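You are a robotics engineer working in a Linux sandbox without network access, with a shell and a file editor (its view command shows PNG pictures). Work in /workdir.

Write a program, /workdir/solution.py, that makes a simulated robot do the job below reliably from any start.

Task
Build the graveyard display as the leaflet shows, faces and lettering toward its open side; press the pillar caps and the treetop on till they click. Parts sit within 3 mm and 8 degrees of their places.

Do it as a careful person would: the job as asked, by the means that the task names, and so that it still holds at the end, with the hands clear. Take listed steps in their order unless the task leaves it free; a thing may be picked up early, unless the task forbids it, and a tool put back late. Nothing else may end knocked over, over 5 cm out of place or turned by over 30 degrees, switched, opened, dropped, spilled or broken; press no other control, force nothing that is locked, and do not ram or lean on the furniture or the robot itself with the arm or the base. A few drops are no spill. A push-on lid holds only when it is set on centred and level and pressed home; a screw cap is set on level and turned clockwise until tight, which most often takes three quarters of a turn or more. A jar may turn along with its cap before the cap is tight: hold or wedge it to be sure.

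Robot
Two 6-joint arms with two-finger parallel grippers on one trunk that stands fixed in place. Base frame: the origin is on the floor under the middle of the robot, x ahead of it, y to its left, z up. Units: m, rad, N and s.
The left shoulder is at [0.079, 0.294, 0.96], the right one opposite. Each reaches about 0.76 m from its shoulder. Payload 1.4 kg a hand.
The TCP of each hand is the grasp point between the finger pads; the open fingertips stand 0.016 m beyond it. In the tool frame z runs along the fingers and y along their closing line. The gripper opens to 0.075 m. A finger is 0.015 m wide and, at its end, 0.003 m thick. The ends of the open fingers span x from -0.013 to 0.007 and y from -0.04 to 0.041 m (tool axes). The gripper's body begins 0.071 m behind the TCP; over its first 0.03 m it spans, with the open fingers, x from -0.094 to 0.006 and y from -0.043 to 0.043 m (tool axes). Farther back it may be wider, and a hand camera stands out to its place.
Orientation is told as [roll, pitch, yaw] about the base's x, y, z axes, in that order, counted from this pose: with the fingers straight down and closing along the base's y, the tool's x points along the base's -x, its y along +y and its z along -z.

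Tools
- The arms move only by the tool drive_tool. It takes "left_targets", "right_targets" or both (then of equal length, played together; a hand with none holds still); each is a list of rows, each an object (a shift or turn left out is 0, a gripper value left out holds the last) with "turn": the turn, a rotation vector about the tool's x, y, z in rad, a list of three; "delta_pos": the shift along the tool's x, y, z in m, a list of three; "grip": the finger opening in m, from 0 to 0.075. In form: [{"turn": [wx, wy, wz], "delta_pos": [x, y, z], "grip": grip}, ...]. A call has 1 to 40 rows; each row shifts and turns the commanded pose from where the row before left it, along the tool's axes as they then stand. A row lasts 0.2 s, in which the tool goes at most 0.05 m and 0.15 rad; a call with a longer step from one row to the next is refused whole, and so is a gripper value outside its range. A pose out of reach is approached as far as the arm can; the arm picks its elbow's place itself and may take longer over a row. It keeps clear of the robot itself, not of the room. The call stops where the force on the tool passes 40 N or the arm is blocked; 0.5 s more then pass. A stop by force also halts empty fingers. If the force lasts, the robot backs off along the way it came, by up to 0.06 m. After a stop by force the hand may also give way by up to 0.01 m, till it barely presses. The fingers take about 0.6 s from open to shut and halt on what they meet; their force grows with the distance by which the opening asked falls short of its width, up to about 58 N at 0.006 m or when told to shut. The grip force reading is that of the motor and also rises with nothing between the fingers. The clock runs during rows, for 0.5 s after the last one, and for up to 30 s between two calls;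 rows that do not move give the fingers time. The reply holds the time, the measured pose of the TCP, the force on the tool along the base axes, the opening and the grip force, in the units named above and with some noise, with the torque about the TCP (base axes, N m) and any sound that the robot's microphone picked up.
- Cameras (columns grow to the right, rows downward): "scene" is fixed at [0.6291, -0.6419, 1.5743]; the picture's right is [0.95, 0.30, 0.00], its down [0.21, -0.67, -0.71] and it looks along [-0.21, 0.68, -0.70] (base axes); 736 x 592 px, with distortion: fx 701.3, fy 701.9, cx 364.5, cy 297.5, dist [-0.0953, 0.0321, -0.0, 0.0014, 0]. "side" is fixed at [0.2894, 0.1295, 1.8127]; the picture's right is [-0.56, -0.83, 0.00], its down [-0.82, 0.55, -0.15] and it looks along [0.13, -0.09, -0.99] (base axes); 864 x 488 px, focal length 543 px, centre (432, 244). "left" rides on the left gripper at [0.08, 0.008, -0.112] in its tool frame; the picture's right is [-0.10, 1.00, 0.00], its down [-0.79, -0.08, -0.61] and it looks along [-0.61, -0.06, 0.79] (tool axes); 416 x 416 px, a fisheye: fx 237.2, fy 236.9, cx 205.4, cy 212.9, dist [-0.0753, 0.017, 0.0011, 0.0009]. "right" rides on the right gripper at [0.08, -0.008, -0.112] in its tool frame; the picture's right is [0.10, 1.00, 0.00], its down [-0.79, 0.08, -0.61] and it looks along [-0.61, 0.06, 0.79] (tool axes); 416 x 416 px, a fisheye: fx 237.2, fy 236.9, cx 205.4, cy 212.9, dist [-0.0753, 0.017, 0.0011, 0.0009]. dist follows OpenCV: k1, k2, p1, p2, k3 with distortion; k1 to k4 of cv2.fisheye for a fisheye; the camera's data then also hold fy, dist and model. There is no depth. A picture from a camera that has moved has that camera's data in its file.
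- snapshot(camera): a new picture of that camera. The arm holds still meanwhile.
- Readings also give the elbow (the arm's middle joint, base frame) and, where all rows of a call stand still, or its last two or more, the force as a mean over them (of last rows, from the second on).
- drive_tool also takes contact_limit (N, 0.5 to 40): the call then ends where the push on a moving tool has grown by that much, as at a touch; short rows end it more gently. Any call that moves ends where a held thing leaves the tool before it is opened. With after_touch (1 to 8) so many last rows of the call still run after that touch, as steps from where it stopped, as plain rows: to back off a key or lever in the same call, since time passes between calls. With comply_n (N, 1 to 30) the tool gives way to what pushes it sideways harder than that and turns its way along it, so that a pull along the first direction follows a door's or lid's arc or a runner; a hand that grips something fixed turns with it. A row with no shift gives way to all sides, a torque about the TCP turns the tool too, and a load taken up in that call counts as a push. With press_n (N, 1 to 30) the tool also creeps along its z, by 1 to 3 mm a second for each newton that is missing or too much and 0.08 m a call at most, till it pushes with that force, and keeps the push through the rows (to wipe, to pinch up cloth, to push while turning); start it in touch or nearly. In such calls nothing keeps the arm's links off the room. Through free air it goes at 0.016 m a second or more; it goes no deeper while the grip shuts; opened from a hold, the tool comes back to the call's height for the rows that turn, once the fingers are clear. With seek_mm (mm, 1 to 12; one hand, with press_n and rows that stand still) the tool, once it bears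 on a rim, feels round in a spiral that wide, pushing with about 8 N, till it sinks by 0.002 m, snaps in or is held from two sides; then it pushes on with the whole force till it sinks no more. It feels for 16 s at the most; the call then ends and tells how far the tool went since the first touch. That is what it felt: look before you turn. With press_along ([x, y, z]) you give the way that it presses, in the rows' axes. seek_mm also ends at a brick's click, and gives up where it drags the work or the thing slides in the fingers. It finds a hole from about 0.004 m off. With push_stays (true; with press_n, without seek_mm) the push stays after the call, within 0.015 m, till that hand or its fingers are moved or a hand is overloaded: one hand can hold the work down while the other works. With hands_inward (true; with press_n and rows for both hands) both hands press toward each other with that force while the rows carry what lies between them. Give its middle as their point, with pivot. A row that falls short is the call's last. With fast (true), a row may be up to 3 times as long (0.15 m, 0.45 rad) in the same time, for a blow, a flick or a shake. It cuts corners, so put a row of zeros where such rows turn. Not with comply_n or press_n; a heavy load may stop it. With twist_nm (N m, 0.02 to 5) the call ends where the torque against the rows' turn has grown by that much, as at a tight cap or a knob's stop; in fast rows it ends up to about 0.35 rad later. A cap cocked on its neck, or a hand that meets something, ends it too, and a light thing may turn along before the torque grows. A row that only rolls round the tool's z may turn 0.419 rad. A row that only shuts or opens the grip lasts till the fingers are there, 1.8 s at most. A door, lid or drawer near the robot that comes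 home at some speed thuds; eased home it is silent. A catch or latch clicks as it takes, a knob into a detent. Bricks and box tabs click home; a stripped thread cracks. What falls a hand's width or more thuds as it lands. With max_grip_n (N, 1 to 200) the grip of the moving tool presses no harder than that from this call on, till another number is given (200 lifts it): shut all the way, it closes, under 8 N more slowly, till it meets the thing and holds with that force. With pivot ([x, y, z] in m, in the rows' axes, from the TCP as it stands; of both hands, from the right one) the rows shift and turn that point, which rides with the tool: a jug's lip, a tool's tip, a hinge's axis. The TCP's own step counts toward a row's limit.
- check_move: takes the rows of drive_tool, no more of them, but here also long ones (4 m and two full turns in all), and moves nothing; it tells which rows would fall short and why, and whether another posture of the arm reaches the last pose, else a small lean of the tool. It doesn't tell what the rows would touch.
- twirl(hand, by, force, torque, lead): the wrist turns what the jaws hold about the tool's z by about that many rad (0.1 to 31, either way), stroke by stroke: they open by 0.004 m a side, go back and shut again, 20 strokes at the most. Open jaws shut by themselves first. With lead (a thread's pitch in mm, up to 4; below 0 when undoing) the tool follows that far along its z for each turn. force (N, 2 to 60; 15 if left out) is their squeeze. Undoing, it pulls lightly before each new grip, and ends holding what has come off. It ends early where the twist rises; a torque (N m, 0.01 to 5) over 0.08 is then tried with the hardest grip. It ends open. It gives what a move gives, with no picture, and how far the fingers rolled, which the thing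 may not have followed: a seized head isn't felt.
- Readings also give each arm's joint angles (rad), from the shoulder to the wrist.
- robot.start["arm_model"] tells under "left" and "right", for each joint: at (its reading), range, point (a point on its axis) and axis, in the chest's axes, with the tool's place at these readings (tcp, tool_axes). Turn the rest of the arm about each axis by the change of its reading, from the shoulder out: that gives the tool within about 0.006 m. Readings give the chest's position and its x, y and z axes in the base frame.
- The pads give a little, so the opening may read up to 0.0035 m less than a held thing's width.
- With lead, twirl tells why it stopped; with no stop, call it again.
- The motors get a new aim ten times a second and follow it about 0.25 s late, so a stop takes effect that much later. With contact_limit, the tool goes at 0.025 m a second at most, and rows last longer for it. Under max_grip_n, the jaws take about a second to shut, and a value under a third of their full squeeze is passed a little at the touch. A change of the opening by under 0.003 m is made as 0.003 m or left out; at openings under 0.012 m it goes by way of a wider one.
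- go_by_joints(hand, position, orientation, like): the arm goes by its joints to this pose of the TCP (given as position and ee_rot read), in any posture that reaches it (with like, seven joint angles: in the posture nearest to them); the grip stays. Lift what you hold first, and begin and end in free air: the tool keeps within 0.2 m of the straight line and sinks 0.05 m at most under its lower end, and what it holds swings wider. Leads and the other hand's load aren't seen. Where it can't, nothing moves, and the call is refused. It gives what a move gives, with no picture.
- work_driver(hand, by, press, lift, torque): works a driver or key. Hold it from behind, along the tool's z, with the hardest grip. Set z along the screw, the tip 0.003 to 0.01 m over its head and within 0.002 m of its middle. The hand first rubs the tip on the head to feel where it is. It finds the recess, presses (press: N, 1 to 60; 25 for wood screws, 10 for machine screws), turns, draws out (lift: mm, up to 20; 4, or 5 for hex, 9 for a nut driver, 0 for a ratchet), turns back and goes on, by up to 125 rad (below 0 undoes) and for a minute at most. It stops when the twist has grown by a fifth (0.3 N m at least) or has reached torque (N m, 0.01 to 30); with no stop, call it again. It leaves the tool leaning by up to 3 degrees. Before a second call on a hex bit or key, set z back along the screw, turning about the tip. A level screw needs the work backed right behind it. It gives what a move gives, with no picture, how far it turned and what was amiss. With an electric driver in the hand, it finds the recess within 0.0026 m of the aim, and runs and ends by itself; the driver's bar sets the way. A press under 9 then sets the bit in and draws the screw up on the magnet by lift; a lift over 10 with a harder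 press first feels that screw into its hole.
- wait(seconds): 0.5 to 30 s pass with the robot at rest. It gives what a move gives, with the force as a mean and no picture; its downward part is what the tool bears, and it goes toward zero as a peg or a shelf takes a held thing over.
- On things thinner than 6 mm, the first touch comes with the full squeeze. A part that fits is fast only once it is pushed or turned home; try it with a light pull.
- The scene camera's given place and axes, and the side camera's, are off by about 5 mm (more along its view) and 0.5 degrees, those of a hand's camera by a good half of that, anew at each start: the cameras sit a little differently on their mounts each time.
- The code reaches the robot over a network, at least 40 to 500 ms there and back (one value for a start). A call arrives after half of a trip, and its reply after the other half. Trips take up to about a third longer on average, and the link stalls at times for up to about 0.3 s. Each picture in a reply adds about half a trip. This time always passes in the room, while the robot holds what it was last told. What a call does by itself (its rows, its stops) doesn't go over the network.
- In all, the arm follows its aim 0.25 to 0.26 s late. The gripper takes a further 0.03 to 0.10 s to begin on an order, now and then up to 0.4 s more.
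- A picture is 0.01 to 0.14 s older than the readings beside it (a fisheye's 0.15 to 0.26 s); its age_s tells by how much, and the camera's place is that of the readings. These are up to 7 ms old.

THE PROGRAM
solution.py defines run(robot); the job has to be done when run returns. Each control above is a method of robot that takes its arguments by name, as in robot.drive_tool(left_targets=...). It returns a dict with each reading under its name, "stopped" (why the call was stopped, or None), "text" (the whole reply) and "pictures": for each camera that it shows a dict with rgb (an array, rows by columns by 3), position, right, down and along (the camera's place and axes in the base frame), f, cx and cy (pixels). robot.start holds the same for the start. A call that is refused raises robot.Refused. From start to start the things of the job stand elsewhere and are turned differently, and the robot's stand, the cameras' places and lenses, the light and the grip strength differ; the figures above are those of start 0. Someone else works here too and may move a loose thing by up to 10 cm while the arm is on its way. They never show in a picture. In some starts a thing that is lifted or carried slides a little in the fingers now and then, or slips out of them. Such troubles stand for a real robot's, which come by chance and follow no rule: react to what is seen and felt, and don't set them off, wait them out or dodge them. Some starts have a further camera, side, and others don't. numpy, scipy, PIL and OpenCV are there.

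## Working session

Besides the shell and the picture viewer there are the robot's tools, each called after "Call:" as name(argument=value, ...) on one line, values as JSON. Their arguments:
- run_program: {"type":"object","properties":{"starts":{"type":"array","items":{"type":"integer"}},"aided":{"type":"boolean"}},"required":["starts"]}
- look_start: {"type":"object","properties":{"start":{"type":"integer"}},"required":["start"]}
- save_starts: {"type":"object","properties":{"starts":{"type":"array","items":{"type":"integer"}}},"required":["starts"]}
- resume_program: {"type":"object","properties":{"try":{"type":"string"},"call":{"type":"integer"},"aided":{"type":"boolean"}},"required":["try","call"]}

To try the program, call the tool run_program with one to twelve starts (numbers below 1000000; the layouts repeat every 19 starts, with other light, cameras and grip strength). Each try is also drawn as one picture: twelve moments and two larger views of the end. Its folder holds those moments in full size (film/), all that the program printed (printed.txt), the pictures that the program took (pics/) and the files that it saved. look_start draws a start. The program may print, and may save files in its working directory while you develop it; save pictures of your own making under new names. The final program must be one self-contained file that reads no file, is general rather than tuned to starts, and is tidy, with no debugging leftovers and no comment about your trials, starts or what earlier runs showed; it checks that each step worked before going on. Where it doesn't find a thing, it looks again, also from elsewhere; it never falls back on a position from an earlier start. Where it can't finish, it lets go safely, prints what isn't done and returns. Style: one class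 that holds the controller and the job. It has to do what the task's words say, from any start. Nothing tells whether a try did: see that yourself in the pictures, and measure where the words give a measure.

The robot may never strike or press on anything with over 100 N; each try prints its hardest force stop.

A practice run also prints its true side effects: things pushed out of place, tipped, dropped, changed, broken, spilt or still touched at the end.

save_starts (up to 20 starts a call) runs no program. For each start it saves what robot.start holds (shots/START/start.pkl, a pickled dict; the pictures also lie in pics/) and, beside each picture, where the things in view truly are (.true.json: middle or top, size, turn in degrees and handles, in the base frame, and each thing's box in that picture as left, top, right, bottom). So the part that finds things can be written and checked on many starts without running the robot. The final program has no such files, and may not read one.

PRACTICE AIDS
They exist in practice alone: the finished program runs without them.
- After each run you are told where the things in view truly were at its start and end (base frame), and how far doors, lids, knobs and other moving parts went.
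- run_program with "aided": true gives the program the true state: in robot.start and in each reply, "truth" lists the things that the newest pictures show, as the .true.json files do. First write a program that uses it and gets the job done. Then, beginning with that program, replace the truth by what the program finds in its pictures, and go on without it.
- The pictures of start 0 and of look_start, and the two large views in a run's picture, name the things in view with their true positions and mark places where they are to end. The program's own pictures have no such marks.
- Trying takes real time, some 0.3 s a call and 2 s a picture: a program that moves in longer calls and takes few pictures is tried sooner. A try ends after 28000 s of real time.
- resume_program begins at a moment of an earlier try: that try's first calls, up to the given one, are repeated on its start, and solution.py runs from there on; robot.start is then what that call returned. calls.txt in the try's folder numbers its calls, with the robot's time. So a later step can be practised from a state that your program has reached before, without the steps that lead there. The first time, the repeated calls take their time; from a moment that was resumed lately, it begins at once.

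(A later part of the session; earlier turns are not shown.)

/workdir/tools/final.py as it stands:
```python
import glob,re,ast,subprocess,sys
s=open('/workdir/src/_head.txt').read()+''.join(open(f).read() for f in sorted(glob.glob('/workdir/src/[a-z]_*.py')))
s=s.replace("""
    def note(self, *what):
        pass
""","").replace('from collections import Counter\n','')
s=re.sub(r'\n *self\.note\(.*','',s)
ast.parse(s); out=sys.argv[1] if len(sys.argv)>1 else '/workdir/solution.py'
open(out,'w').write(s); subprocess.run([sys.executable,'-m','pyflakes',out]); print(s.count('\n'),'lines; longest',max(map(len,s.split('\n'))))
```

```bash
cd /workdir && sed -n 2010,2430p tmp/final.py
```

```text
    # ------------------------------------------------------------ planning

    def obstacles(self, without=()):
        """All that an arm must keep clear of, but for the table's top and the other arm.

        The more often the task in hand has failed, the closer the hand may come; it may even brush the kit's own parts."""
        leeway = min(self.busy.failures if self.busy else 0, 5) * 0.5 * MM
        out, margin = [make_obstacle(BEAM, np.eye(4), 0.01 - 4 * leeway)], max(5 * MM - 6 * leeway, 0)
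        if not self.rack.lost:
            out.append(make_obstacle(FURNITURE, self.where(self.rack), margin))
        return out + [make_obstacle(thing.kind.bulk, self.where(thing), margin if thing is self.leaflet else -leeway)
                      for thing in self.things if thing not in without and not thing.lost]

    def other(self, arm):
        return self.arms[arm is self.arms[0]]

    def arm_obstacle(self, arm, posture, gap, margin):
        middles, radii = self.arm_balls(arm, posture[None], gap, False)
        corners = middles[:, 0].T[:, None] + radii[:, None, None] * np.vstack([np.eye(3), -np.eye(3)])
        return make_obstacle(model([solid(corners.reshape(-1, 3) / MM, "hand")]), np.eye(4), margin)

    @staticmethod
    def posture(arm):
        return arm.angles + flaw_table(arm.side, arm.angles, arm.way) @ arm.flaws

    @staticmethod
    def arm_balls(arm, postures, gap, fine, load=None):
        frames = arm.root.place @ arm_frames(arm.side, postures)
        groups = LINK_BALLS + [(6, hand_balls([arm.side], gap, fine))]
        if load is not None:
            groups.append((6, np.c_[load, np.zeros(len(load))]))
        return (np.concatenate([carried(frames[:, link], balls) for link, balls in groups], 2),
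                np.concatenate([balls[:, 3] for _, balls in groups]).astype(np.float32))

    def room_for(self, arm, postures, gap, obstacles, fine=True, load=None, horizon=0.012):
        """The room that the arm has in each posture. The fingertips may come closer to the table than to things."""
        middles, radii = self.arm_balls(arm, postures, gap, fine, load)
        heights = middles[2] - radii - TABLE
        over_table = np.where((radii > 0) | (not fine), heights, np.minimum(3 * heights + MM, heights + 6 * MM)).min(1)
        from_root = (np.hypot(*(middles[:2, :, 13:] - arm.root.place[:2, 3, None, None])) - radii[13:] - 0.085).min(1)
        return np.min([over_table, from_root, clearance(middles, radii + WRIST_SWAY * fine * (radii > 0.03), obstacles, horizon)], 0)

    @staticmethod
    def strain(arm, tools):
        """Postures for tool poses, and a cost that grows without bound toward the ends of the arm's range."""
        postures, spare = solve_arm(arm.side, inverse(arm.root.place) @ tools)
        margin = np.minimum(postures - JOINT_LOW - np.maximum(arm.flaws[6:12], 0),
                            JOINT_HIGH - postures + np.minimum(arm.flaws[6:12], 0)).min(-1)
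        with np.errstate(divide="ignore"):
            slack = np.maximum(spare - 0.3 * MM, 0)
            return postures, 0.05 / np.maximum(margin - 0.03, 0) + 0.08 / np.sqrt(slack) + (7 * MM / (slack + MM)) ** 2

    def stance(self, thing):
        """The pose by which a thing is taken: a panel that leans in the rack counts as upright under its top."""
        place = self.where(thing)
        return turned_about(place, apply(place, Z * 0.039), least_turn(place[:3, 2], Z)) if thing.parent is self.rack else place

    def grasps_for(self, thing):
        grasps, arm = grasp_table(thing.kind), thing.parent
        return with_hold(grasps, inverse(thing.place), arm.gap + MM, arm.pinch) if arm in self.arms else grasps

    def odd_grasps(self, thing):
        """The usual pinches, and more that are made up from random attitudes in which the hand gets to the thing."""
        place, chance, count, kind, usual = self.stance(thing), self.chance, 20000, thing.kind, grasp_table(thing.kind)
        families = [([tool] * 2, width, spot) for tool, width, spot in zip(usual.tools[:, 0], usual.widths, usual.spots)]
        obstacles, tools = self.obstacles([thing]), np.tile(np.eye(4), (count, 1, 1))
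        pinches = list(product(kind.pinches, pad_spots(kind)[::2]))
        for arm, level in product(self.arms, (False, True)):
            outward = place[:3, 3] - arm.root.place[:3, 3]
            if level:
                angles = chance.normal((0, -1.28, 0), (0.2, 0.08, 0.15), (count, 3))
            else:
                angles = np.c_[chance.normal(size=count) * chance.choice([0.3, 1.3], count), -chance.uniform(-0.3, 1.5, count),
                               chance.uniform(-2, 2, count) * chance.choice([0.3, 1], count)]
            angles[:, 0] += np.arctan2(outward[1], outward[0])
            tools[:, :3, :3] = place[:3, :3].T @ Rotation.from_euler("ZYZ", angles).as_matrix() @ DOWNWARD
            for (middle, yaw, width), spot in product(kind.tips, [PAD_EDGE]) if level else pinches:
                middle, gaps = np.multiply(middle, MM), np.full(count, width * MM + OPENING)
                tools[:, :3, 3] = middle - tools[:, :3, :3] @ spot
                lines = settled_lines(kind, yaw, tools[:, :3, 1])
                postures, strain = self.strain(arm, place @ tools)
                kept = np.flatnonzero((np.sum(lines * tools[:, :3, 1], 1) > np.cos((14 if kind.rights or level else 38) * DEG))
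                                      & ((tools[:, 2, 0] < -0.85) | (not level)) & (strain < 30)
                                      & (lowest_of_hand(place @ tools, gaps) > TABLE))[:700]
                if len(kept):
                    for k in kept[self.room_for(arm, postures[kept], gaps[0], obstacles, False) > MM][:400 // len(kind.pinches)]:
                        settled = turned_about(tools[k], middle, least_turn(tools[k, :3, 1], lines[k]))
                        families.append(([settled, tools[k].copy()], width * MM, spot))
        return make_grasps(kind, families)

    def make_station(self, grasps, place, care=1.0, extra=0.0, source=False, seat=None):
        """A pose at which a thing is taken up or put down, with hopeful costs of all grasps of both arms there."""
        tools = place @ grasps.tools
        slant = np.abs((place @ grasps.held)[..., 2, 1]) * ~(source & (grasps.widths[:, None] < 5 * MM))
        hopeful = (slant < (0.3 if seat and not source else 0.65)) & (tools[..., 2, 2] < -0.15) & (source | ~grasps.leaning)
        tools = tools[hopeful]
        shared = ((grasps.costs + extra + 12 * slant)[hopeful] + care * 2.5 * (1 + tools[:, 2, 2])
                  + np.where(lowest_of_hand(tools, grasps.openings[hopeful]) < TABLE, np.inf, 0))
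        if seat and not source:
            shared += 5 * (tools[:, 2] @ CAMERA_MOUNTS[1][:, 3] + seat.depth + 0.007 < TABLE + LOW_VIEW)
            for attitude in [attitude for name, attitude in self.balks if name == seat.name]:
                shared += 2 * (np.sum(tools[:, :3, :3] * attitude, (1, 2)) > 1 + 2 * np.cos(20 * DEG))
        if seat and seat.name == "treetop" and not source:
            shared += 5 * (np.linalg.norm(tools[:, :2] @ CAMERA_MOUNTS[1][:, 3] - place[:2, 3], axis=1) < 0.025)
        if seat and seat.kind.name == "cap" and not source:
            overhang = np.linalg.norm(tools[:, :2] @ (-0.044, 0, -0.24, 1) - place[:2, 3], axis=1)
            shared += np.where(overhang < 0.08, (overhang / 0.06) ** 4, np.inf)
        costs = np.full((2,) + hopeful.shape, np.inf, np.float32)
        for row, arm in zip(costs, self.arms):
            row[hopeful] = shared + care * self.strain(arm, tools)[1]
        return Record(place=place, costs=costs, checked=np.isinf(costs), best=costs.min(2), settles=None, seat=seat,
                      rise=max(STAND_OFF, seat.depth + HOVER) if seat else STAND_OFF)

    def source_station(self, thing, grasps):
        """The station at which a thing is now. After failures chance has a say in the grasp."""
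        seat = next((seat for seat in SEATS if seat.kind is thing.kind and self.occupant(seat) is thing), None)
        whims = self.chance.exponential(0.6 * thing.failures, (len(grasps.costs), 1))
        station = self.make_station(grasps, self.stance(thing), 0.5, whims, True, seat)
        for index, arm in enumerate(self.arms):
            if arm.held is thing:
                station.costs[:], station.checked[:] = np.inf, True
                station.costs[index, 0, 0] = 0
                station.best = station.costs.min(2)
        return station

    def check_station(self, station, grasps, index, beyond, obstacles):
        """Replace the most promising hopeful costs of one arm at a station by true ones."""
        arm = self.arms[index]
        promise = np.where(station.checked[index], np.inf, station.costs[index] + beyond[:, None]).ravel()
        chosen = np.argsort(promise)[:40]
        families, variants = np.unravel_index(chosen[np.isfinite(promise[chosen])], grasps.costs.shape)
        for opening in np.unique(grasps.openings[families, variants]):
            at = tuple(k[grasps.openings[families, variants] == opening] for k in (families, variants))
            ways = approaches(station.place @ grasps.tools[at], station.rise)
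            postures, strain = self.strain(arm, ways)
            room = self.room_for(arm, postures.reshape(-1, 6), opening, obstacles).reshape(len(ways), -1).min(0)
            with np.errstate(divide="ignore"):
                station.costs[index][at] += 3 * MM / np.maximum(room - 0.7 * MM, 0) - 0.26 + 0.2 * (strain.max(0) - strain[0])
            station.checked[index][at] = True
        station.best = station.costs.min(2)

    def free_spots(self, thing, obstacles):
        """Roomy spots on the table: one near each arm and one between them."""
        grid = np.stack(np.meshgrid(np.arange(-0.08, 0.48, 0.01), np.arange(-0.205, 0.05, 0.01), [0.008]), -1)
        points = apply(self.where(self.rack), grid.reshape(-1, 3))
        room = clearance(points.T[..., None], np.zeros(1), obstacles + self.reserved, 0.07) - thing.shape.radius
        spots = []
        for wish in ((0.42, 0.2), (0.42, -0.2), (0.38, 0.0)):
            score = np.where(room > 0.008, room - 0.2 * np.linalg.norm(points[:, :2] - wish, axis=1), -np.inf)
            for spot in spots:
                score[np.linalg.norm(points[:, :2] - spot, axis=1) < 0.05] = -np.inf
            if np.isfinite(score.max()):
                spots.append(points[score.argmax(), :2])
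        return spots

    def fence_stopovers(self, thing, grasps, obstacles):
        """Free slots of the rack and, for a fence that lies, the table and ledges where the fingers get at both its faces."""
        places = [(self.seat_pose(slot), slot) for slot in SLOTS if slot.kind is thing.kind and not self.occupant(slot)]
        if lean_of(self.where(thing)) > 20 * DEG:
            lying = [self.where(holder) @ ledge for holder in (self.rack, self.stand) for ledge in ledges(holder.shape)]
            lying += [resting(thing.shape, rot_z(yaw * DEG) @ rot_x(90 * DEG), x, y)
                      for x, y in self.free_spots(thing, obstacles) for yaw in range(0, 360, 45)]
            room = clearance(carried(pose(Z * 5 * MM) @ lying, thing.kind.points), np.zeros(len(thing.kind.points)), obstacles)
            places += [(place, None) for place, free in zip(lying, room > 2 * MM) if free]
        stations = [self.make_station(grasps, place, 1.0 if slot else 0.5, seat=slot) for place, slot in places]
        for station in stations:
            station.settles = self.make_station(grasps, station.place, 0.5, source=True, seat=station.seat)
        return stations

    def stopovers(self, thing, grasps, obstacles):
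        """Stations where the thing can be set down and taken anew."""
        kind, stations = thing.kind, []
        if kind.name == "fence":
            return self.fence_stopovers(thing, grasps, obstacles)
        now, held = self.where(thing)[2, :3], thing.parent in self.arms
        ups = [Z] + (kind.rests[1:] if held or now[2] < -0.5 else [now] if now[2] < 0.9 else [])
        for x, y in self.free_spots(thing, obstacles):
            for up in ups:
                for yaw in np.arange(0, 360 / kind.turns if up is Z else 360, 30) * DEG:
                    place = resting(thing.shape, rot_z(yaw) @ turn(least_turn(up, Z)), x, y)
                    stations.append(self.make_station(grasps, place, 0.5, 3.0 * (kind.name == "cross") if up is Z else 0.5))
                if up is Z and now[2] < 0.5 and kind.rights:
                    upright = stations[-1]
                    for yaw in np.arange(0, 360, 30) * DEG:
                        for lean in np.array([X, Y][:1 if kind.turns == ROUND else 2]) * kind.rights * DEG:
                            stations.append(self.make_station(grasps, resting(thing.shape, rot_z(yaw) @ turn(lean), x, y), 0.5, 1.0))
                            stations[-1].settles = upright
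        return stations

    def plan(self, things, goals=None, seat=None, ignored=()):
        """The first move of the cheapest way to bring one of the things to a goal pose or else to any free spot."""
        moves = []
        for indirect, odd, enough in ((False, False, 7), (True, False, 14), (True, True, 0)):
            for thing in things:
                if odd and thing.parent in self.arms:
                    continue
                grasps = self.odd_grasps(thing) if odd else self.grasps_for(thing)
                stops = self.stopovers(thing, grasps, self.obstacles([thing])) if indirect or goals is None else []
                ends = stops if goals is None else [self.make_station(grasps, goal, seat=seat) for goal in goals]
                move = ends and self.cheapest(grasps, self.source_station(thing, grasps), stops * indirect, ends,
                                              self.obstacles([thing, *ignored]))
                if move:
                    move.thing = thing
                    moves.append(move)
            if min((move.cost for move in moves), default=np.inf) < enough + 7 * (goals is None):
                break
        return min(moves, key=lambda move: move.cost + 6 * self.may_spring(move), default=None)

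    def may_spring(self, move):
        """Whether a move pulls a fence out of the rack at such a slant that it may spring against one behind it."""
        thing = move.thing
        return thing.parent is self.rack and abs(move.grasp[1, 2]) > np.sin(SLOT_LEAN) and any(
            other.parent is self.rack and not other.lost and other.place[1, 3] > thing.place[1, 3] + 0.02 for other in self.parts)

    def make_room(self, things, goals, seat):
        """A move that takes a loose part out of the way of the hand that is to fetch one of the things."""
        ends = np.array([self.where(things[0])] + ([self.seat_pose(seat)] if seat else []))[:, :3, 3]
        loose = [thing for thing in self.parts if not thing.lost and thing not in [*things, *self.seated.values()]]
        loose.sort(key=lambda thing: np.linalg.norm(ends - self.where(thing)[:3, 3], axis=1).min())
        for count in (1, 2, 4, 8):
            move = self.plan(things, goals, seat, loose[:count])
            if move:
                postures = self.strain(move.arm, approaches(np.array([self.stance(move.thing) @ move.grasp, move.tool]), move.lift))[0]
                blockers = [thing for thing in loose[:count] if self.room_for(move.arm, postures.reshape(-1, 6), move.opening, [
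                    make_obstacle(thing.kind.bulk, self.where(thing))]).min() < 2 * MM]
                self.reserved += [self.arm_obstacle(move.arm, posture, move.opening, 0.01) for posture in postures[0]]
                return self.plan(blockers) if blockers else move
        return None

    def any_way_down(self, thing):
        """A move that lays a held thing on the table in whatever attitude leaves it least far to fall."""
        arm, obstacles, count, moves = thing.parent, self.obstacles([thing]), 6000, []
        tools, gaps = np.tile(np.eye(4), (count, 1, 1)), np.full(count, arm.gap + OPENING)
        tools[:, :3, :3] = Rotation.random(count, random_state=self.chance).as_matrix()
        places = tools @ thing.place
        lowest = np.minimum((places[:, 2, :3] @ thing.shape.corners.T).min(1) + places[:, 2, 3], lowest_of_hand(tools, gaps) - 2 * MM)
        middles = places[:, :3] @ np.r_[thing.shape.middle, 1]
        for x, y in self.free_spots(thing, obstacles):
            tools[:, :3, 3] = np.c_[x - middles[:, 0], y - middles[:, 1], TABLE - lowest]
            postures, strain = self.strain(arm, approaches(tools, STAND_OFF))
            costs = strain.max(0) + 200 * (middles[:, 2] - lowest) + 2 * tools[:, 2, 2]
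            for k in np.argsort(costs)[:30]:
                if np.isfinite(costs[k]) and self.room_for(arm, postures[:, k], gaps[0], obstacles).min() > 2 * MM:
                    moves.append(Record(arm=arm, thing=thing, cost=costs[k], seat=None, tool=tools[k].copy(), width=arm.gap,
                                        held=inverse(thing.place)))
        return min(moves, key=lambda move: move.cost, default=None)

    def raking(self, thing):
        """A move that slides a lying part nearer, or into the open, with the shut fingertips hooked behind one of its sides."""
        place, obstacles, chance, count, moves = self.where(thing), self.obstacles([thing]), self.chance, 600, []
        points, middle = apply(place, thing.kind.points), apply(place, thing.shape.middle)
        own, tools = [make_obstacle(thing.kind.bulk, place)], np.tile(np.eye(4), (count, 1, 1))
        for arm, side in product(self.arms, [side for side in np.vstack([place.T[:3, :3], -place.T[:3, :3]]) if abs(side[2]) < 0.7]):
            outward, spoke = (middle - arm.root.place[:3, 3]) * [1, 1, 0], side * np.max((points - middle) @ side)
            shift = -RAKE * side * [1, 1, 0] / norm(side[:2])
            depth = apply(inverse(self.where(self.rack)), middle + shift)[1]
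            if depth < -0.22:
                continue
            angles = chance.uniform((-0.8, -1.1, -np.pi), (0.8, 0, np.pi), (count, 3)) + X * np.arctan2(outward[1], outward[0])
            tools[:, :3, :3] = Rotation.from_euler("ZYZ", angles).as_matrix() @ DOWNWARD
            tools[:, :3, 3] = middle + spoke - 8 * MM * shift / RAKE - tools[:, :3, :3] @ FINGERTIPS
            tools[:, 2, 3] += np.abs(tools[:, 2, :2]) @ (5.5 * MM, 2.7 * MM) - MM
            postures, strain = self.strain(arm, np.concatenate([approaches(tools, STAND_OFF), [pose(shift + Z * 2 * MM) @ tools]]))
            blocked = -clearance((points + Z * 2 * MM + np.outer([0.3, 1], shift)[:, None]).transpose(2, 0, 1), np.zeros(len(points)),
                                 obstacles, 0.005).sum()
            roomy = clearance((middle + shift)[:, None, None], np.zeros(1), obstacles, 0.05)[0]
            costs = (0.3 * strain.max(0) + 60 * (norm(outward + shift) + max(depth, 0) - roomy) + 300 * blocked
                     + chance.exponential(0.2 * thing.failures))
            costs[lowest_of_hand(tools, np.zeros(count)) < TABLE] = np.inf
            for k in np.argsort(costs)[:100]:
                if np.isfinite(costs[k]) and self.room_for(arm, postures[:1, k], 0, own)[0] > 1.5 * MM:
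                    if self.room_for(arm, postures[:, k], 0, obstacles).min() > 0.5 * MM:
                        moves.append(Record(arm=arm, grasp=inverse(place) @ shifted(tools[k], Z * 4 * MM), opening=0, shift=shift,
                                            cost=costs[k]))
                        break
        return min(moves, key=lambda move: move.cost, default=None)

    def cheapest(self, grasps, source, stops, ends, obstacles):
        for _ in range(60):
            layers = [(ends, np.zeros(len(ends)))]
            onward = [np.min([end.best for end in ends], 0)]
            for _ in range(3 if stops else 0):
                layers.append((stops, np.array([((stop.settles or stop).best + onward[-1]).min() + 2 for stop in stops])))
                onward.append(np.min([stop.best + value for stop, value in zip(*layers[-1])], 0))
            totals = [(source.best + cost).min() for cost in onward]
            if not np.isfinite(min(totals)):
                return None
            station, moves, sure = source, [], True
            for level in range(int(np.argmin(totals)), -1, -1):
                index, family = np.unravel_index((station.best + onward[level]).argmin(), station.best.shape)
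                stations, values = layers[level]
                target = stations[np.argmin([other.best[index, family] for other in stations] + values)]
                taking, putting = (s.costs[index, family].argmin() for s in (station, target))
                move = make_move(self.arms[index], grasps, family, taking)
                move.cost, move.lift, move.seat = min(totals), station.rise, target.seat
                move.tool = target.place @ grasps.tools[family, putting]
                moves.append(move)
                for one, variant, beyond in ((station, taking, onward[level]), (target, putting, station.best)):
                    if not one.checked[index, family, variant]:
                        sure = False
                        self.check_station(one, grasps, index, beyond[index], obstacles)
                station = target.settles or target
            if sure:
                return moves[0]
        return None

    def waypoints(self, arm, ends):
        """Random postures to pass through between two others, with the hand drawn back, up and in."""
        share, lift, fold = self.chance.random((3, 130, 1))
        nodes = ends[0] + np.clip(2 * share - 0.5, 0, 1) * (ends[1] - ends[0])
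        tools = arm_frames(arm.side, nodes[:60])[:, 6]
        inward = -tools[:, :3, 3] * [1, 1, 0] / np.linalg.norm(tools[:, :2, 3], axis=1, keepdims=True)
        back, rise, drawn = self.chance.random((3, 60, 1)) ** 2
        tools[:, :3, 3] += 0.14 * rise * Z + 0.16 * drawn * inward - 0.06 * back * tools[:, :3, 2]
        nodes += lift ** 2 * [0, -0.9, 0, 0, 0, 0] + (1.3 * fold - 0.3) * lift * [0, -0.4, 0.9, -0.6, 0, 0]
        nodes[:60] = solve_arm(arm.side, tools)[0]
        nodes[100:] += self.chance.normal(size=(30, 6)) * [0.2, 0.1, 0.1, 0.3, 0.3, 0.4]
        return np.clip(nodes, JOINT_LOW + 0.12, JOINT_HIGH - 0.12)

    def route(self, arm, goal, gap, strictness):
        """Postures that lead to the goal posture clear of everything, or None."""
        ends, other = np.array([self.posture(arm), goal]), self.other(arm)
        obstacles = self.obstacles([arm.held]) + [self.arm_obstacle(other, self.posture(other), other.gap, 0.03)]
        load = apply(arm.held.place, arm.held.kind.points) if arm.held else None
        weights = np.array([0.5, 0.5, 0.4, 0.25, 0.2, 0.08])

        def room_at(postures, late):
            """The room in each posture, with the fingers as they are now or, late on the way, as they are to be."""
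            room = np.zeros(len(postures))
            for chosen, width in ((~late, arm.gap), (late, gap)):
                if chosen.any():
                    room[chosen] = self.room_for(arm, postures[chosen], width, obstacles, False, load, 0.03)
            return room

        def lack(postures):
            """How much of the wanted room each posture lacks; no end of it where there is too little."""
            distances = np.linalg.norm((postures[:, None] - ends) * weights, axis=-1)
            wanted = np.minimum(0.028, (at_ends + 0.35 * distances).min(1))
            room = room_at(postures, distances[:, 1] < distances[:, 0])
            return np.where(room < np.minimum(strictness * wanted, wanted) - 2.5 * MM, 100, np.maximum(wanted - room, 0))

        at_ends = room_at(ends, np.array([False, True]))
        nodes = self.waypoints(arm, ends)
        nodes = np.vstack([ends, nodes[lack(nodes) < 0.03 * (1 - strictness)]])
        lengths = np.linalg.norm((nodes[:, None] - nodes) * weights, axis=-1)
        costs, unchecked = lengths + 0.04, np.ones(lengths.shape, bool)
        for tries in range(100):
            total, before = shortest_path(costs + 0.01 * tries * unchecked, indices=1, return_predecessors=True)
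            if total[0] > 100:
                return None
            path = [0]
            while path[-1] != 1:
                path.append(before[path[-1]])
            legs = [leg for leg in zip(path, path[1:]) if unchecked[leg]]
            if not legs:
                return nodes[path]
            for a, b in legs:
                postures = np.linspace(nodes[a], nodes[b], int(lengths[a, b] / 0.012) + 2)
                costs[a, b] = costs[b, a] = costs[a, b] + 15 * lack(postures).max()
                unchecked[a, b] = unchecked[b, a] = False
        return None

    # ------------------------------------------------------------ handling

    def travel(self, arm, tool, gap=None, rest=0):
        """Bring the tool to a pose by a clear route, setting the fingers on the way."""
        goal = solve_arm(arm.side, inverse(arm.root.place) @ tool)[0]
        for strictness in (0.75, 0.6, 0.45, 0.3):
            postures = self.route(arm, goal, arm.gap if gap is None else gap, strictness)
            if postures is not None:
                break
        else:
            raise RuntimeError("no clear route")
        path, before = [], arm.angles
        for posture in postures[1:]:
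            q = posture - arm.flaws[6:12]
            q = posture - flaw_table(arm.side, q, np.sign(q - before)) @ arm.flaws
            rows = int(np.max(np.abs(q - before) / [0.05, 0.06, 0.07, 0.1, 0.1, 0.1])) + 2
            path += [before + (q - before) * (0.5 - 0.5 * np.cos(np.pi * k / rows)) for k in range(1, rows + 1)]
            before = q
        arm.parked = False
        self.follow(arm, path, rest, **({} if gap is None else {"grip": gap}))
        if norm(self.where(arm)[:3, 3] - tool[:3, 3]) > 0.025:
            raise RuntimeError("the arm did not get through")

    def park(self, arm):
        if not arm.parked:
            self.travel(arm, pose((0.28, 0.45 * arm.side, 0.98), hand_turn(0, 15 * DEG)))
            arm.parked = True

    def retreat(self, arm):
        """Draw the hand up out of whatever stands on the table."""
        if not arm.held and self.where(arm)[2, 3] < TABLE + 0.08:
            self.glide(arm, self.where(arm) @ pose(-Z * 0.025), 3)
        rise = TABLE + 0.11 + 0.03 * bool(arm.held) - self.where(arm)[2, 3]
        tools = np.array([shifted(self.where(arm), Z * share * rise) for share in (1, 0.75, 0.5, 0.25)])
        fitting = np.isfinite(self.strain(arm, tools)[1])
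        if rise > 0.005 and fitting.any():
            self.glide(arm, tools[fitting.argmax()], 5)

    def check_room(self, arm, tool, gap, without):
        """Make sure that the arm can take this pose as things are known to stand now."""
        postures, strain = self.strain(arm, tool[None])
        if not np.isfinite(strain[0]) or self.room_for(arm, postures, gap, self.obstacles(without))[0] < -1.5 * MM:
            raise RuntimeError("there is no room for the hand")

    def widest(self, thing, move):
        """The widest useful opening with which the fingers get to a thing."""
        postures = self.strain(move.arm, self.stance(thing) @ move.grasp @ np.array([pose(-Z * back) for back in (0, 0.015, 0.03)]))[0]
        obstacles = self.obstacles([thing])
        room = self.room_for(move.arm, postures, move.opening, obstacles).min()
        for extra in (10 * MM, 6 * MM, 3 * MM):
            if self.room_for(move.arm, postures, move.opening + extra, obstacles).min() > min(room - 0.2 * MM, (OPENING + extra) / 2):
                return min(move.opening + extra, WIDE)
        return move.opening

    def approach(self, arm, tool):
        """Bring the tool to a pose along its fingers, anew if it lands beside it. Tells whether it got there."""
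        trim, back = np.zeros(3), -STAND_OFF * tool[:3, 2]
        for allowed in (2 * MM, 2.5 * MM, 3.2 * MM, 4.5 * MM):
```

```bash
cd /workdir && sed -n 2430,2790p tmp/final.py
```

```text
        for allowed in (2 * MM, 2.5 * MM, 3.2 * MM, 4.5 * MM):
            self.land(arm, shifted(tool, -trim), apply(tool, FINGERTIPS), back)
            error = (self.where(arm) - tool)[:3, 3]
            if norm(error) < allowed:
                return True
            if norm(error) > 7 * MM:
                break
            trim += 0.4 * error
        self.glide(arm, shifted(tool, back), 4)
        return False

    def reach(self, thing, move):
        """Bring the fingers to a thing, after a last look at it."""
        arm, gap = move.arm, move.opening and self.widest(thing, move)
        self.park(self.other(arm))
        self.travel(arm, self.stance(thing) @ move.grasp @ pose(-Z * STAND_OFF), gap or None, 3)
        if not gap:
            self.set_grip(arm, 0, max_grip_n=200)
            if arm.gap > 1.5 * MM:
                self.set_grip(arm, 30 * MM)
                raise RuntimeError("the fingers have shut on something")
        view = self.snapshot(arm)
        if thing is self.plinth or thing.parent is self.plinth:
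            self.need_plinth(view)
        if thing is not self.plinth:
            self.loosen(thing, (0.5, 0.5, 0, 2 * (thing.parent is self.rack), 0, 1))
            self.find_again(view, thing, (6, 6, 2, 3, 3, 10))
        self.notice_gaps(view)
        tool = self.stance(thing) @ move.grasp
        self.check_room(arm, tool, gap, [thing, None if gap else self.seated.get("trunk")])
        if not self.approach(arm, tool):
            self.shake(thing)
            raise RuntimeError(f"the fingers do not get to the {thing.kind.name}")

    def shake(self, thing):
        """Allow that the fingers have pushed a thing aside or askew."""
        self.loosen(thing, (3, 3, 0, 0, 0, 3) if thing is self.plinth else (3, 3, 0.5, 5, 5, 6))

    def pinch(self, thing, move):
        arm = move.arm
        self.reach(thing, move)
        if thing.kind.name != "fence":
            self.set_grip(arm, 0, max_grip_n=12 if move.leaning else 200)
        elif move.leaning and abs(move.grasp[1, 2]) > np.sin(SLOT_LEAN):
            self.pinch_softly(arm, move.opening)
        else:
            if move.width > 10 * MM:
                self.glide(arm, self.where(arm) @ pose(Z * 3 * MM), 2, 1, free=False)
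            self.set_grip(arm, 0, max_grip_n=200)
        excess = (12 if move.leaning and thing.kind.name != "trunk" else 4) * MM
        if arm.squeeze < 3 or not max(move.width - 4.5 * MM, 1.2 * MM) < arm.gap < move.width + excess:
            self.release(arm, move.opening)
            self.shake(thing)
            raise RuntimeError(f"the fingers did not get the {thing.kind.name}")

    def pinch_softly(self, arm, opening):
        """Shut the fingers on a slanting panel just so far that they will still hold it once it lies flat between them."""
        for _ in range(4):
            self.set_grip(arm, SOFT_PINCH, max_grip_n=200)
            if arm.squeeze < HARD_SQUEEZE:
                return
            self.set_grip(arm, opening)
        self.set_grip(arm, 0)

    def take(self, thing, move):
        """Pinch a thing as the move says and lift it. A slanting pinch stays light until the thing is out of its slot."""
        arm = move.arm
        self.pinch(thing, move)
        start, across = self.where(arm), (self.stance(thing) @ move.held)[:3, 1]
        self.unseat(thing)
        self.attach(thing, arm)
        held = thing.place @ move.held
        middle = apply(held, move.spot)
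        thing.place = shifted(turned_about(thing.place, middle, least_turn(held[:3, 1], Y)), -Y * middle[1])
        settled = thing.slot.start + np.array([1, 3, 5])
        self.covariance[settled] = self.covariance[:, settled] = 0
        arm.held, arm.pinch, thing.setbacks = thing, middle * [1, 0, 1], 0
        askew = 5 if move.leaning and thing.kind.name != "fence" else 0.7
        self.loosen(thing, (1.5, 0.25, 2.5, askew, 4, askew) if move.leaning else (0.3, 0.25, 0.3, 0.7, 1, 0.7), arm.pinch)
        if move.leaning:
            if thing.kind.name != "fence":
                self.glide(arm, shifted(start, Z * 16 * MM), 5, 1, free=False)
            self.draw_out(arm, start, across * (across @ start[:3, 2]) * (thing.kind.name == "fence"), move.width)
        self.glide(arm, shifted(start, Z * move.lift), 5, 3)
        self.track_held(self.snapshot(arm))

    def draw_out(self, arm, start, slant, width):
        """Pull ever harder on a thing that a slanting pinch may jam in its slot, until it is free. Then hold it fast.

        Part way out, the pull is eased and the hand lets the thing lean into line with the fingers, so that it does not spring."""
        aim, force, level = start, 2.5, 0
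        for _ in range(32):
            risen = (self.where(arm) - start)[2, 3]
            if risen > (13 if arm.gap < width + 0.5 * MM else 28) * MM or force > 12:
                break
            if risen > level + 4.5 * MM and arm.gap > width:
                aim, force, level = shifted(start, -0.035 * slant * (1 - 0.14 / max(norm(slant), 0.14))), 2, risen
            self.press(arm, self.readings_for(arm, shifted(aim, Z * risen)), force * (Z + 0.5 * slant * (force > 2)),
                       apply(self.where(arm), arm.pinch))
            force += 0.7
        self.send(arm, [arm.command] * 5, grip=0, max_grip_n=200)

    def release(self, arm, gap):
        """Let go and draw the hand back along its fingers."""
        if arm.held:
            self.attach(arm.held, None)
            arm.held = None
        if gap:
            self.set_grip(arm, gap)
        self.glide(arm, self.where(arm) @ pose(-Z * STAND_OFF), 4, 3)

    def track_held(self, view):
        """Find how the held thing lies in the fingers now. A panel that is held by its faces stays in the plane of the pads."""
        arm, thing = view.arm, view.arm.held
        if arm.gap < 1.2 * MM:
            self.drop(arm)
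        by_faces = thing.kind.name == "fence" and arm.gap < 10 * MM
        play = np.where(IN_PLANE | (not by_faces), 1, 0.15)
        self.loosen(thing, play * (0.15, 0.03, 0.15, 0.1, 0.3, 0.1), arm.pinch)
        if self.screened(view, thing):
            return
        if by_faces:
            self.find_swing(view)
        for slack in ((1, 0.1, 3, 0.5, 4, 0.5), (4, 0.5, 5, 3, 20, 3)):
            if self.track(view, thing, play * slack, arm.pinch):
                return
        if not self.screened(view, thing, 0.8):
            raise RuntimeError(f"the {thing.kind.name} is not held as it should be")

    def find_swing(self, view):
        """Find by how much a held panel has turned in the pinch. Seen edge-on, it shows too little for one fit to follow."""
        arm, thing, angles, known = view.arm, view.arm.held, np.arange(-40, 41, 4), self.covariance.copy()
        self.loosen(thing, (1.5, 0.1, 1.5, 0.3, 3, 0.3), arm.pinch)
        firmness, self.covariance = np.linalg.inv(self.foresee(arm.camera, thing)[1]), known
        starts = [inverse(arm.camera.place) @ turned_about(thing.place, arm.pinch, Y * angle * DEG) for angle in angles]
        bodies = [Record(shape=thing.shape, place=start, prior=(start, firmness), roughness=lambda place: model_spread(thing, place))
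                  for start in starts]
        box = pixel_box(view.lens, np.vstack([apply(start, thing.shape.frame) for start in starts]), 6)
        backdrop, usable = self.backdrop(view, box, [thing]), view.usable[box[1]:box[3], box[0]:box[2]]
        misfits = np.array([np.log1p(match(view, [body] + backdrop, box, [1, 1, 0.5, 0, 0]).misfit[usable] / 6).sum() for body in bodies])
        best = np.argmin(misfits + np.where(angles, 30 + np.abs(angles), 0))
        if angles[best]:
            thing.place = nudged(thing.place, difference(arm.camera.place @ bodies[best].place, thing.place) * IN_PLANE)
            slide = 0.5 + 0.06 * abs(angles[best])
            self.loosen(thing, (slide, 0.03, slide, 0.1, 2, 0.1), arm.pinch)

    def put_down(self, thing, move):
        """Set the held thing on the table."""
        arm = move.arm
        goal = move.tool @ inverse(move.held)
        self.travel(arm, shifted(goal, Z * 0.03) @ inverse(thing.place), rest=3)
        view = self.snapshot(arm)
        self.loosen(thing, (0.15, 0.03, 0.15, 0.1, 0.3, 0.1), arm.pinch)
        self.track(view, thing, (1, 0.1, 3, 0.5, 4, 0.5), arm.pinch)
        self.glide(arm, shifted(goal, -Z * 0.5 * MM) @ inverse(thing.place), 6, 1, free=False)
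        self.release(arm, move.width + OPENING)
        if lean_of(thing.place) < (thing.kind.rights + 8) * DEG:
            middle = apply(thing.place, thing.shape.middle)
            upright = turn(least_turn(thing.place[:3, 2], Z)) @ thing.place[:3, :3]
            self.reset(thing, None, resting(thing.shape, upright, *middle[:2]), (2, 2, 0.1, 0.1, 0.1, 3))
        else:
            self.loosen(thing, (1.5, 1.5, 1, 3, 3, 4))
        self.find_again(self.snapshot(arm), thing, (6, 6, 1, 5, 5, 10))

    def seat_pose(self, seat):
        """Where a seat truly is, given how the parts that carry it stand."""
        place = self.where(getattr(self, seat.base)) @ seat.place
        tops = [apply(self.where(self.seated[name]), (0, 0, 0.06)) for name in seat.on if name in self.seated]
        if tops and len(tops) == len(seat.on):
            place[:2, 3] = np.mean(tops, 0)[:2]
        if len(tops) == 2:
            place[:3, :3] = rot_z(np.arctan2(*(tops[1] - tops[0])[1::-1]))
        return place

    def need_plinth(self, view):
        """Track the plinth in a view and tell whether it shows there. If it has been moved, all plans are void."""
        before = self.where(self.plinth)
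        seen = self.watch_plinth(view)
        if self.plinth.lost or norm(self.where(self.plinth)[:3, 3] - before[:3, 3]) > 0.012:
            raise RuntimeError("the plinth is not where it was")
        return seen

    def sight_seat(self, arm, seat, first):
        """Look at the held thing and at what is to carry it. The first look must show the place; a later one may be too low."""
        view = self.snapshot(arm)
        seen = self.need_plinth(view) if seat.base == "plinth" else self.track(view, getattr(self, seat.base), np.zeros(6))
        self.track_held(view)
        for name in seat.on:
            self.loosen(self.seated[name], (0.1, 0.1, 0, 0.15, 0.15, 0.3))
            if self.track(view, self.seated[name], (0.3, 0.3, 0.3, 1, 1, 2)):
                seen = True
            else:
                self.doubtful |= self.in_plain_sight(view, self.seated[name])
        if not seen and seat.base == "plinth" and (first or self.overlooks_plinth(view)):
            self.doubtful = True
            raise RuntimeError(f"the {seat.name}'s place is not in sight")

    def likely_gap(self, thing, seat, misses):
        """The shift from the seat that is most likely to fit, given the tool poses that did not."""
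        base = getattr(self, seat.base)
        slope = both(self.where(base)[:3, :3]) @ self.relate(base, thing)[1]
        spread = (slope @ self.covariance @ slope.T)[:2, :2]
        grid = np.stack(np.meshgrid(*[np.arange(-24, 25) * 0.25 * MM] * 2), -1)
        belief = 0
        for share, wider in ((0.7, spread + np.eye(2) * (0.35 * MM) ** 2), (0.3, 6 * spread + np.eye(2) * (0.8 * MM) ** 2)):
            belief += share / np.sqrt(np.linalg.det(wider)) * np.exp(-0.5 * np.sum(grid @ np.linalg.inv(wider) * grid, -1))
        middle, ruled_out = self.seat_pose(seat)[:2, 3], (0.5 + 0.03 * len(misses)) * MM
        for miss in misses:
            tried = (self.where(base) @ miss @ thing.place)[:2, 3] - middle
            belief *= 1 - 0.6 * np.exp(-0.5 * np.sum((grid - tried) ** 2, -1) / ruled_out ** 2)
        return np.r_[grid.reshape(-1, 2)[blurred(belief, 2.5).argmax()], 0]

    def insert(self, thing, seat, move):
        """Lower the held thing into its seat. Where it meets the rim, lift it and try again."""
        arm, base = move.arm, getattr(self, seat.base)
        spin = pose(rotation=self.seat_pose(seat)[:3, :3].T @ (move.tool @ inverse(move.held))[:3, :3])

        def tool(height, aside=np.zeros(3)):
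            return shifted(self.seat_pose(seat) @ spin, aside + Z * height) @ inverse(thing.place)

        def offset():
            return self.where(thing)[:3, 3] - self.seat_pose(seat)[:3, 3]

        def lower(height, rows, rest=1):
            self.glide(arm, shifted(aim, Z * (height - offset()[2] + (self.where(arm) - aim)[2, 3])), rows, rest, free=False)

        def sink():
            """Go down by stages for as long as the thing follows and does not just slide or turn in the fingers."""
            while True:
                before = offset()[2]
                lower(max(before - 13 * MM, -4 * MM), 4, 2)
                if not 2 * MM < offset()[2] < before - 9 * MM:
                    self.track_held(self.snapshot(arm))
                    if not 2 * MM < offset()[2] < before - 5 * MM or lean_of(self.where(thing)) > 5 * DEG:
                        break
            if len(seat.on) == 2 and 2.5 * MM < offset()[2] < 16 * MM:
                self.click(arm, arm.pinch, apply(self.where(arm), arm.pinch), 14)
                self.track_held(self.snapshot(arm))
            if seat.clicks and offset()[2] < -2 * MM:
                self.doubtful = True
                raise RuntimeError(f"the {seat.name} has met nothing to carry it")
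            return (offset()[2] < 5 * MM or seat.clicks) and norm(offset()[:2]) < 5 * MM and lean_of(self.where(thing)) < 12 * DEG

        rim = seat.depth
        sighting_height = TABLE + LOW_VIEW + 8 * MM - (tool(0) @ arm.camera.place)[2, 3]
        self.travel(arm, tool(max(rim + HOVER, sighting_height)), rest=3)
        self.sight_seat(arm, seat, True)
        self.check_room(arm, tool(0), move.width, [thing])
        trim, gain, misses = np.zeros(3), 0.8, []
        for attempt in range(18):
            looking = attempt % 6 == 0
            height = rim + (7 if looking else 0.5) * MM
            aside = self.likely_gap(thing, seat, misses)
            aim = tool(height, aside - trim)
            self.land(arm, aim, self.seat_pose(seat)[:3, 3] + Z * height, Z * 12 * MM, 3 if looking else 1)
            error = (offset() - aside - Z * height) * [1, 1, looking]
            trim, gain = trim + gain * error, max(0.3, gain / (1 + gain))
            if looking:
                self.sight_seat(arm, seat, False)
            elif norm(error) < 1.8 * MM:
                misses.append(self.relate(base, arm)[0])
                lower(max(rim - 7 * MM, -2 * MM), 4)
                misses.append(self.relate(base, arm)[0])
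                if seat.kind.name == "cap":
                    thing.fast = offset()[2] < rim - 1.5 * MM and self.click(arm, thing.place[:3, 3], self.where(thing)[:3, 3])
                    if thing.fast:
                        return
                elif offset()[2] < rim - 3 * MM:
                    if sink():
                        return
                    lower(rim + 3 * MM, 3)
                    self.check_room(arm, tool(0), move.width, [thing])
                elif len(misses) <= 2:
                    touching = self.relate(base, thing)[0]
                    touching[2, 3] += rim - 0.7 * MM - offset()[2]
                    self.fuse([sighting(base, thing, touching, np.diag([0, 0, (0.7 * MM) ** -2, 0, 0, 0]))])
        self.glide(arm, tool(rim + HOVER), 3)
        self.balks.append((seat.name, tool(0)[:3, :3]))
        thing.setbacks, self.doubtful = thing.setbacks + 1, self.doubtful or bool(seat.on)
        raise RuntimeError(f"the {thing.kind.name} does not go in")

    def click(self, arm, tip, over, hardest=34):
        """Press down ever harder with a point of the tool, keeping it over a point, for as long as something resists.

        Tells whether something clicked."""
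        start = shifted(self.where(arm), (over - apply(self.where(arm), tip)) * [1, 1, 0])
        point, trim, heard = apply(start, tip), np.zeros(3), self.clicks
        for force in range(6, hardest + 1, 4):
            drift = apply(self.where(arm), tip) - point
            if norm(drift) > (8 + 0.2 * force) * MM:
                break
            trim -= 0.6 * drift * [1, 1, 0]
            reply = self.press(arm, self.readings_for(arm, shifted(start, trim + drift * Z)), -Z * force, point)
            if self.clicks > heard or reply["stopped"]:
                break
        self.press(arm, arm.angles, np.zeros(3), point)
        return self.clicks > heard

    def place(self, thing, seat, move):
        """Put the held thing into a seat, let go and see how it stands."""
        arm, base = move.arm, getattr(self, seat.base)
        self.insert(thing, seat, move)
        self.release(arm, move.width + OPENING)
        loose = seat.clicks and not thing.fast
        place = inverse(self.where(base)) @ pose(self.seat_pose(seat)[:3, 3] + Z * 3 * MM * loose, rot_z(yaw_of(thing.place)))
        self.reset(thing, base, place, (0.7, 0.7, 2, 2, 2, 3) if loose else (0.3, 0.3, 0.3, 1, 1, 2))
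        view = self.snapshot(arm)
        self.watch_plinth(view)
        expected, known = thing.place, self.covariance.copy()
        if not (self.track(view, thing, (3, 3, 5, 6, 6, 6)) and self.sits(thing, seat)):
            thing.place, self.covariance, self.doubtful = expected, known, True
        if seat.base == "plinth":
            self.seated[seat.name] = thing

    def sits(self, thing, seat):
        """Whether a part is in its seat; one that is yet to be pressed on may still stand higher."""
        place, goal = self.where(thing), self.seat_pose(seat)
        step = (place[:3, 3] - goal[:3, 3]) / MM
        spin = wrap(yaw_of(place) - yaw_of(goal), 2 * np.pi / thing.kind.turns)
        if seat.clicks:
            return thing.fast or norm(step[:2]) < 3 and step[2] < 7
        return (thing.faced and norm(step[:2]) < 2.8 and -7 < step[2] < 2.5 and lean_of(place) < 7 * DEG
                and (thing.kind.turns == ROUND or abs(spin) < (5 if thing.kind.name in ("doll", "ghost") else 10) * DEG))

    def carry(self, things, goals=None, seat=None):
        """Make the next move toward bringing one of the things to a goal pose, or out of the way."""
        self.busy = things[0]
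        move = self.plan(things, goals, seat)
        if not move and self.busy.failures and self.busy.parent not in self.arms:
            move = self.make_room(things, goals, seat)
        if not move and self.busy.parent in self.arms:
            move = self.any_way_down(self.busy)
        if not move:
            for thing in things:
                lying = thing.parent is None and lean_of(thing.place) > 45 * DEG
                if lying and (thing.kind.name == "fence" or thing.failures > 1 and not self.plan([thing])):
                    return self.rake(thing)
            raise RuntimeError(f"no way to move the {self.busy.kind.name}")
        thing = self.busy = move.thing
        self.park(self.other(move.arm))
        if not move.arm.held:
            self.take(thing, move)
            slip = difference(inverse(thing.place), move.held)
            if norm(slip[:3]) > 6 * MM or norm(slip[3:]) > 8 * DEG:
                return
        if move.seat:
            self.place(thing, move.seat, move)
        else:
            self.put_down(thing, move)

    def rake(self, thing):
        """Slide a lying part that the fingers cannot pinch where it is, and look for it anew."""
        self.busy, move = thing, self.raking(thing)
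        if not move:
            raise RuntimeError(f"the {thing.kind.name} is out of reach")
        self.reach(thing, move)
        arm, start = move.arm, shifted(self.where(thing) @ move.grasp, -Z * 8 * MM)
        self.glide(arm, start, 3, 1, free=False)
        self.glide(arm, shifted(start, move.shift), 10, 1, free=False)
        thing.place = shifted(thing.place, move.shift)
        self.glide(arm, shifted(self.where(arm), Z * 20 * MM - 0.1 * move.shift), 3)
```

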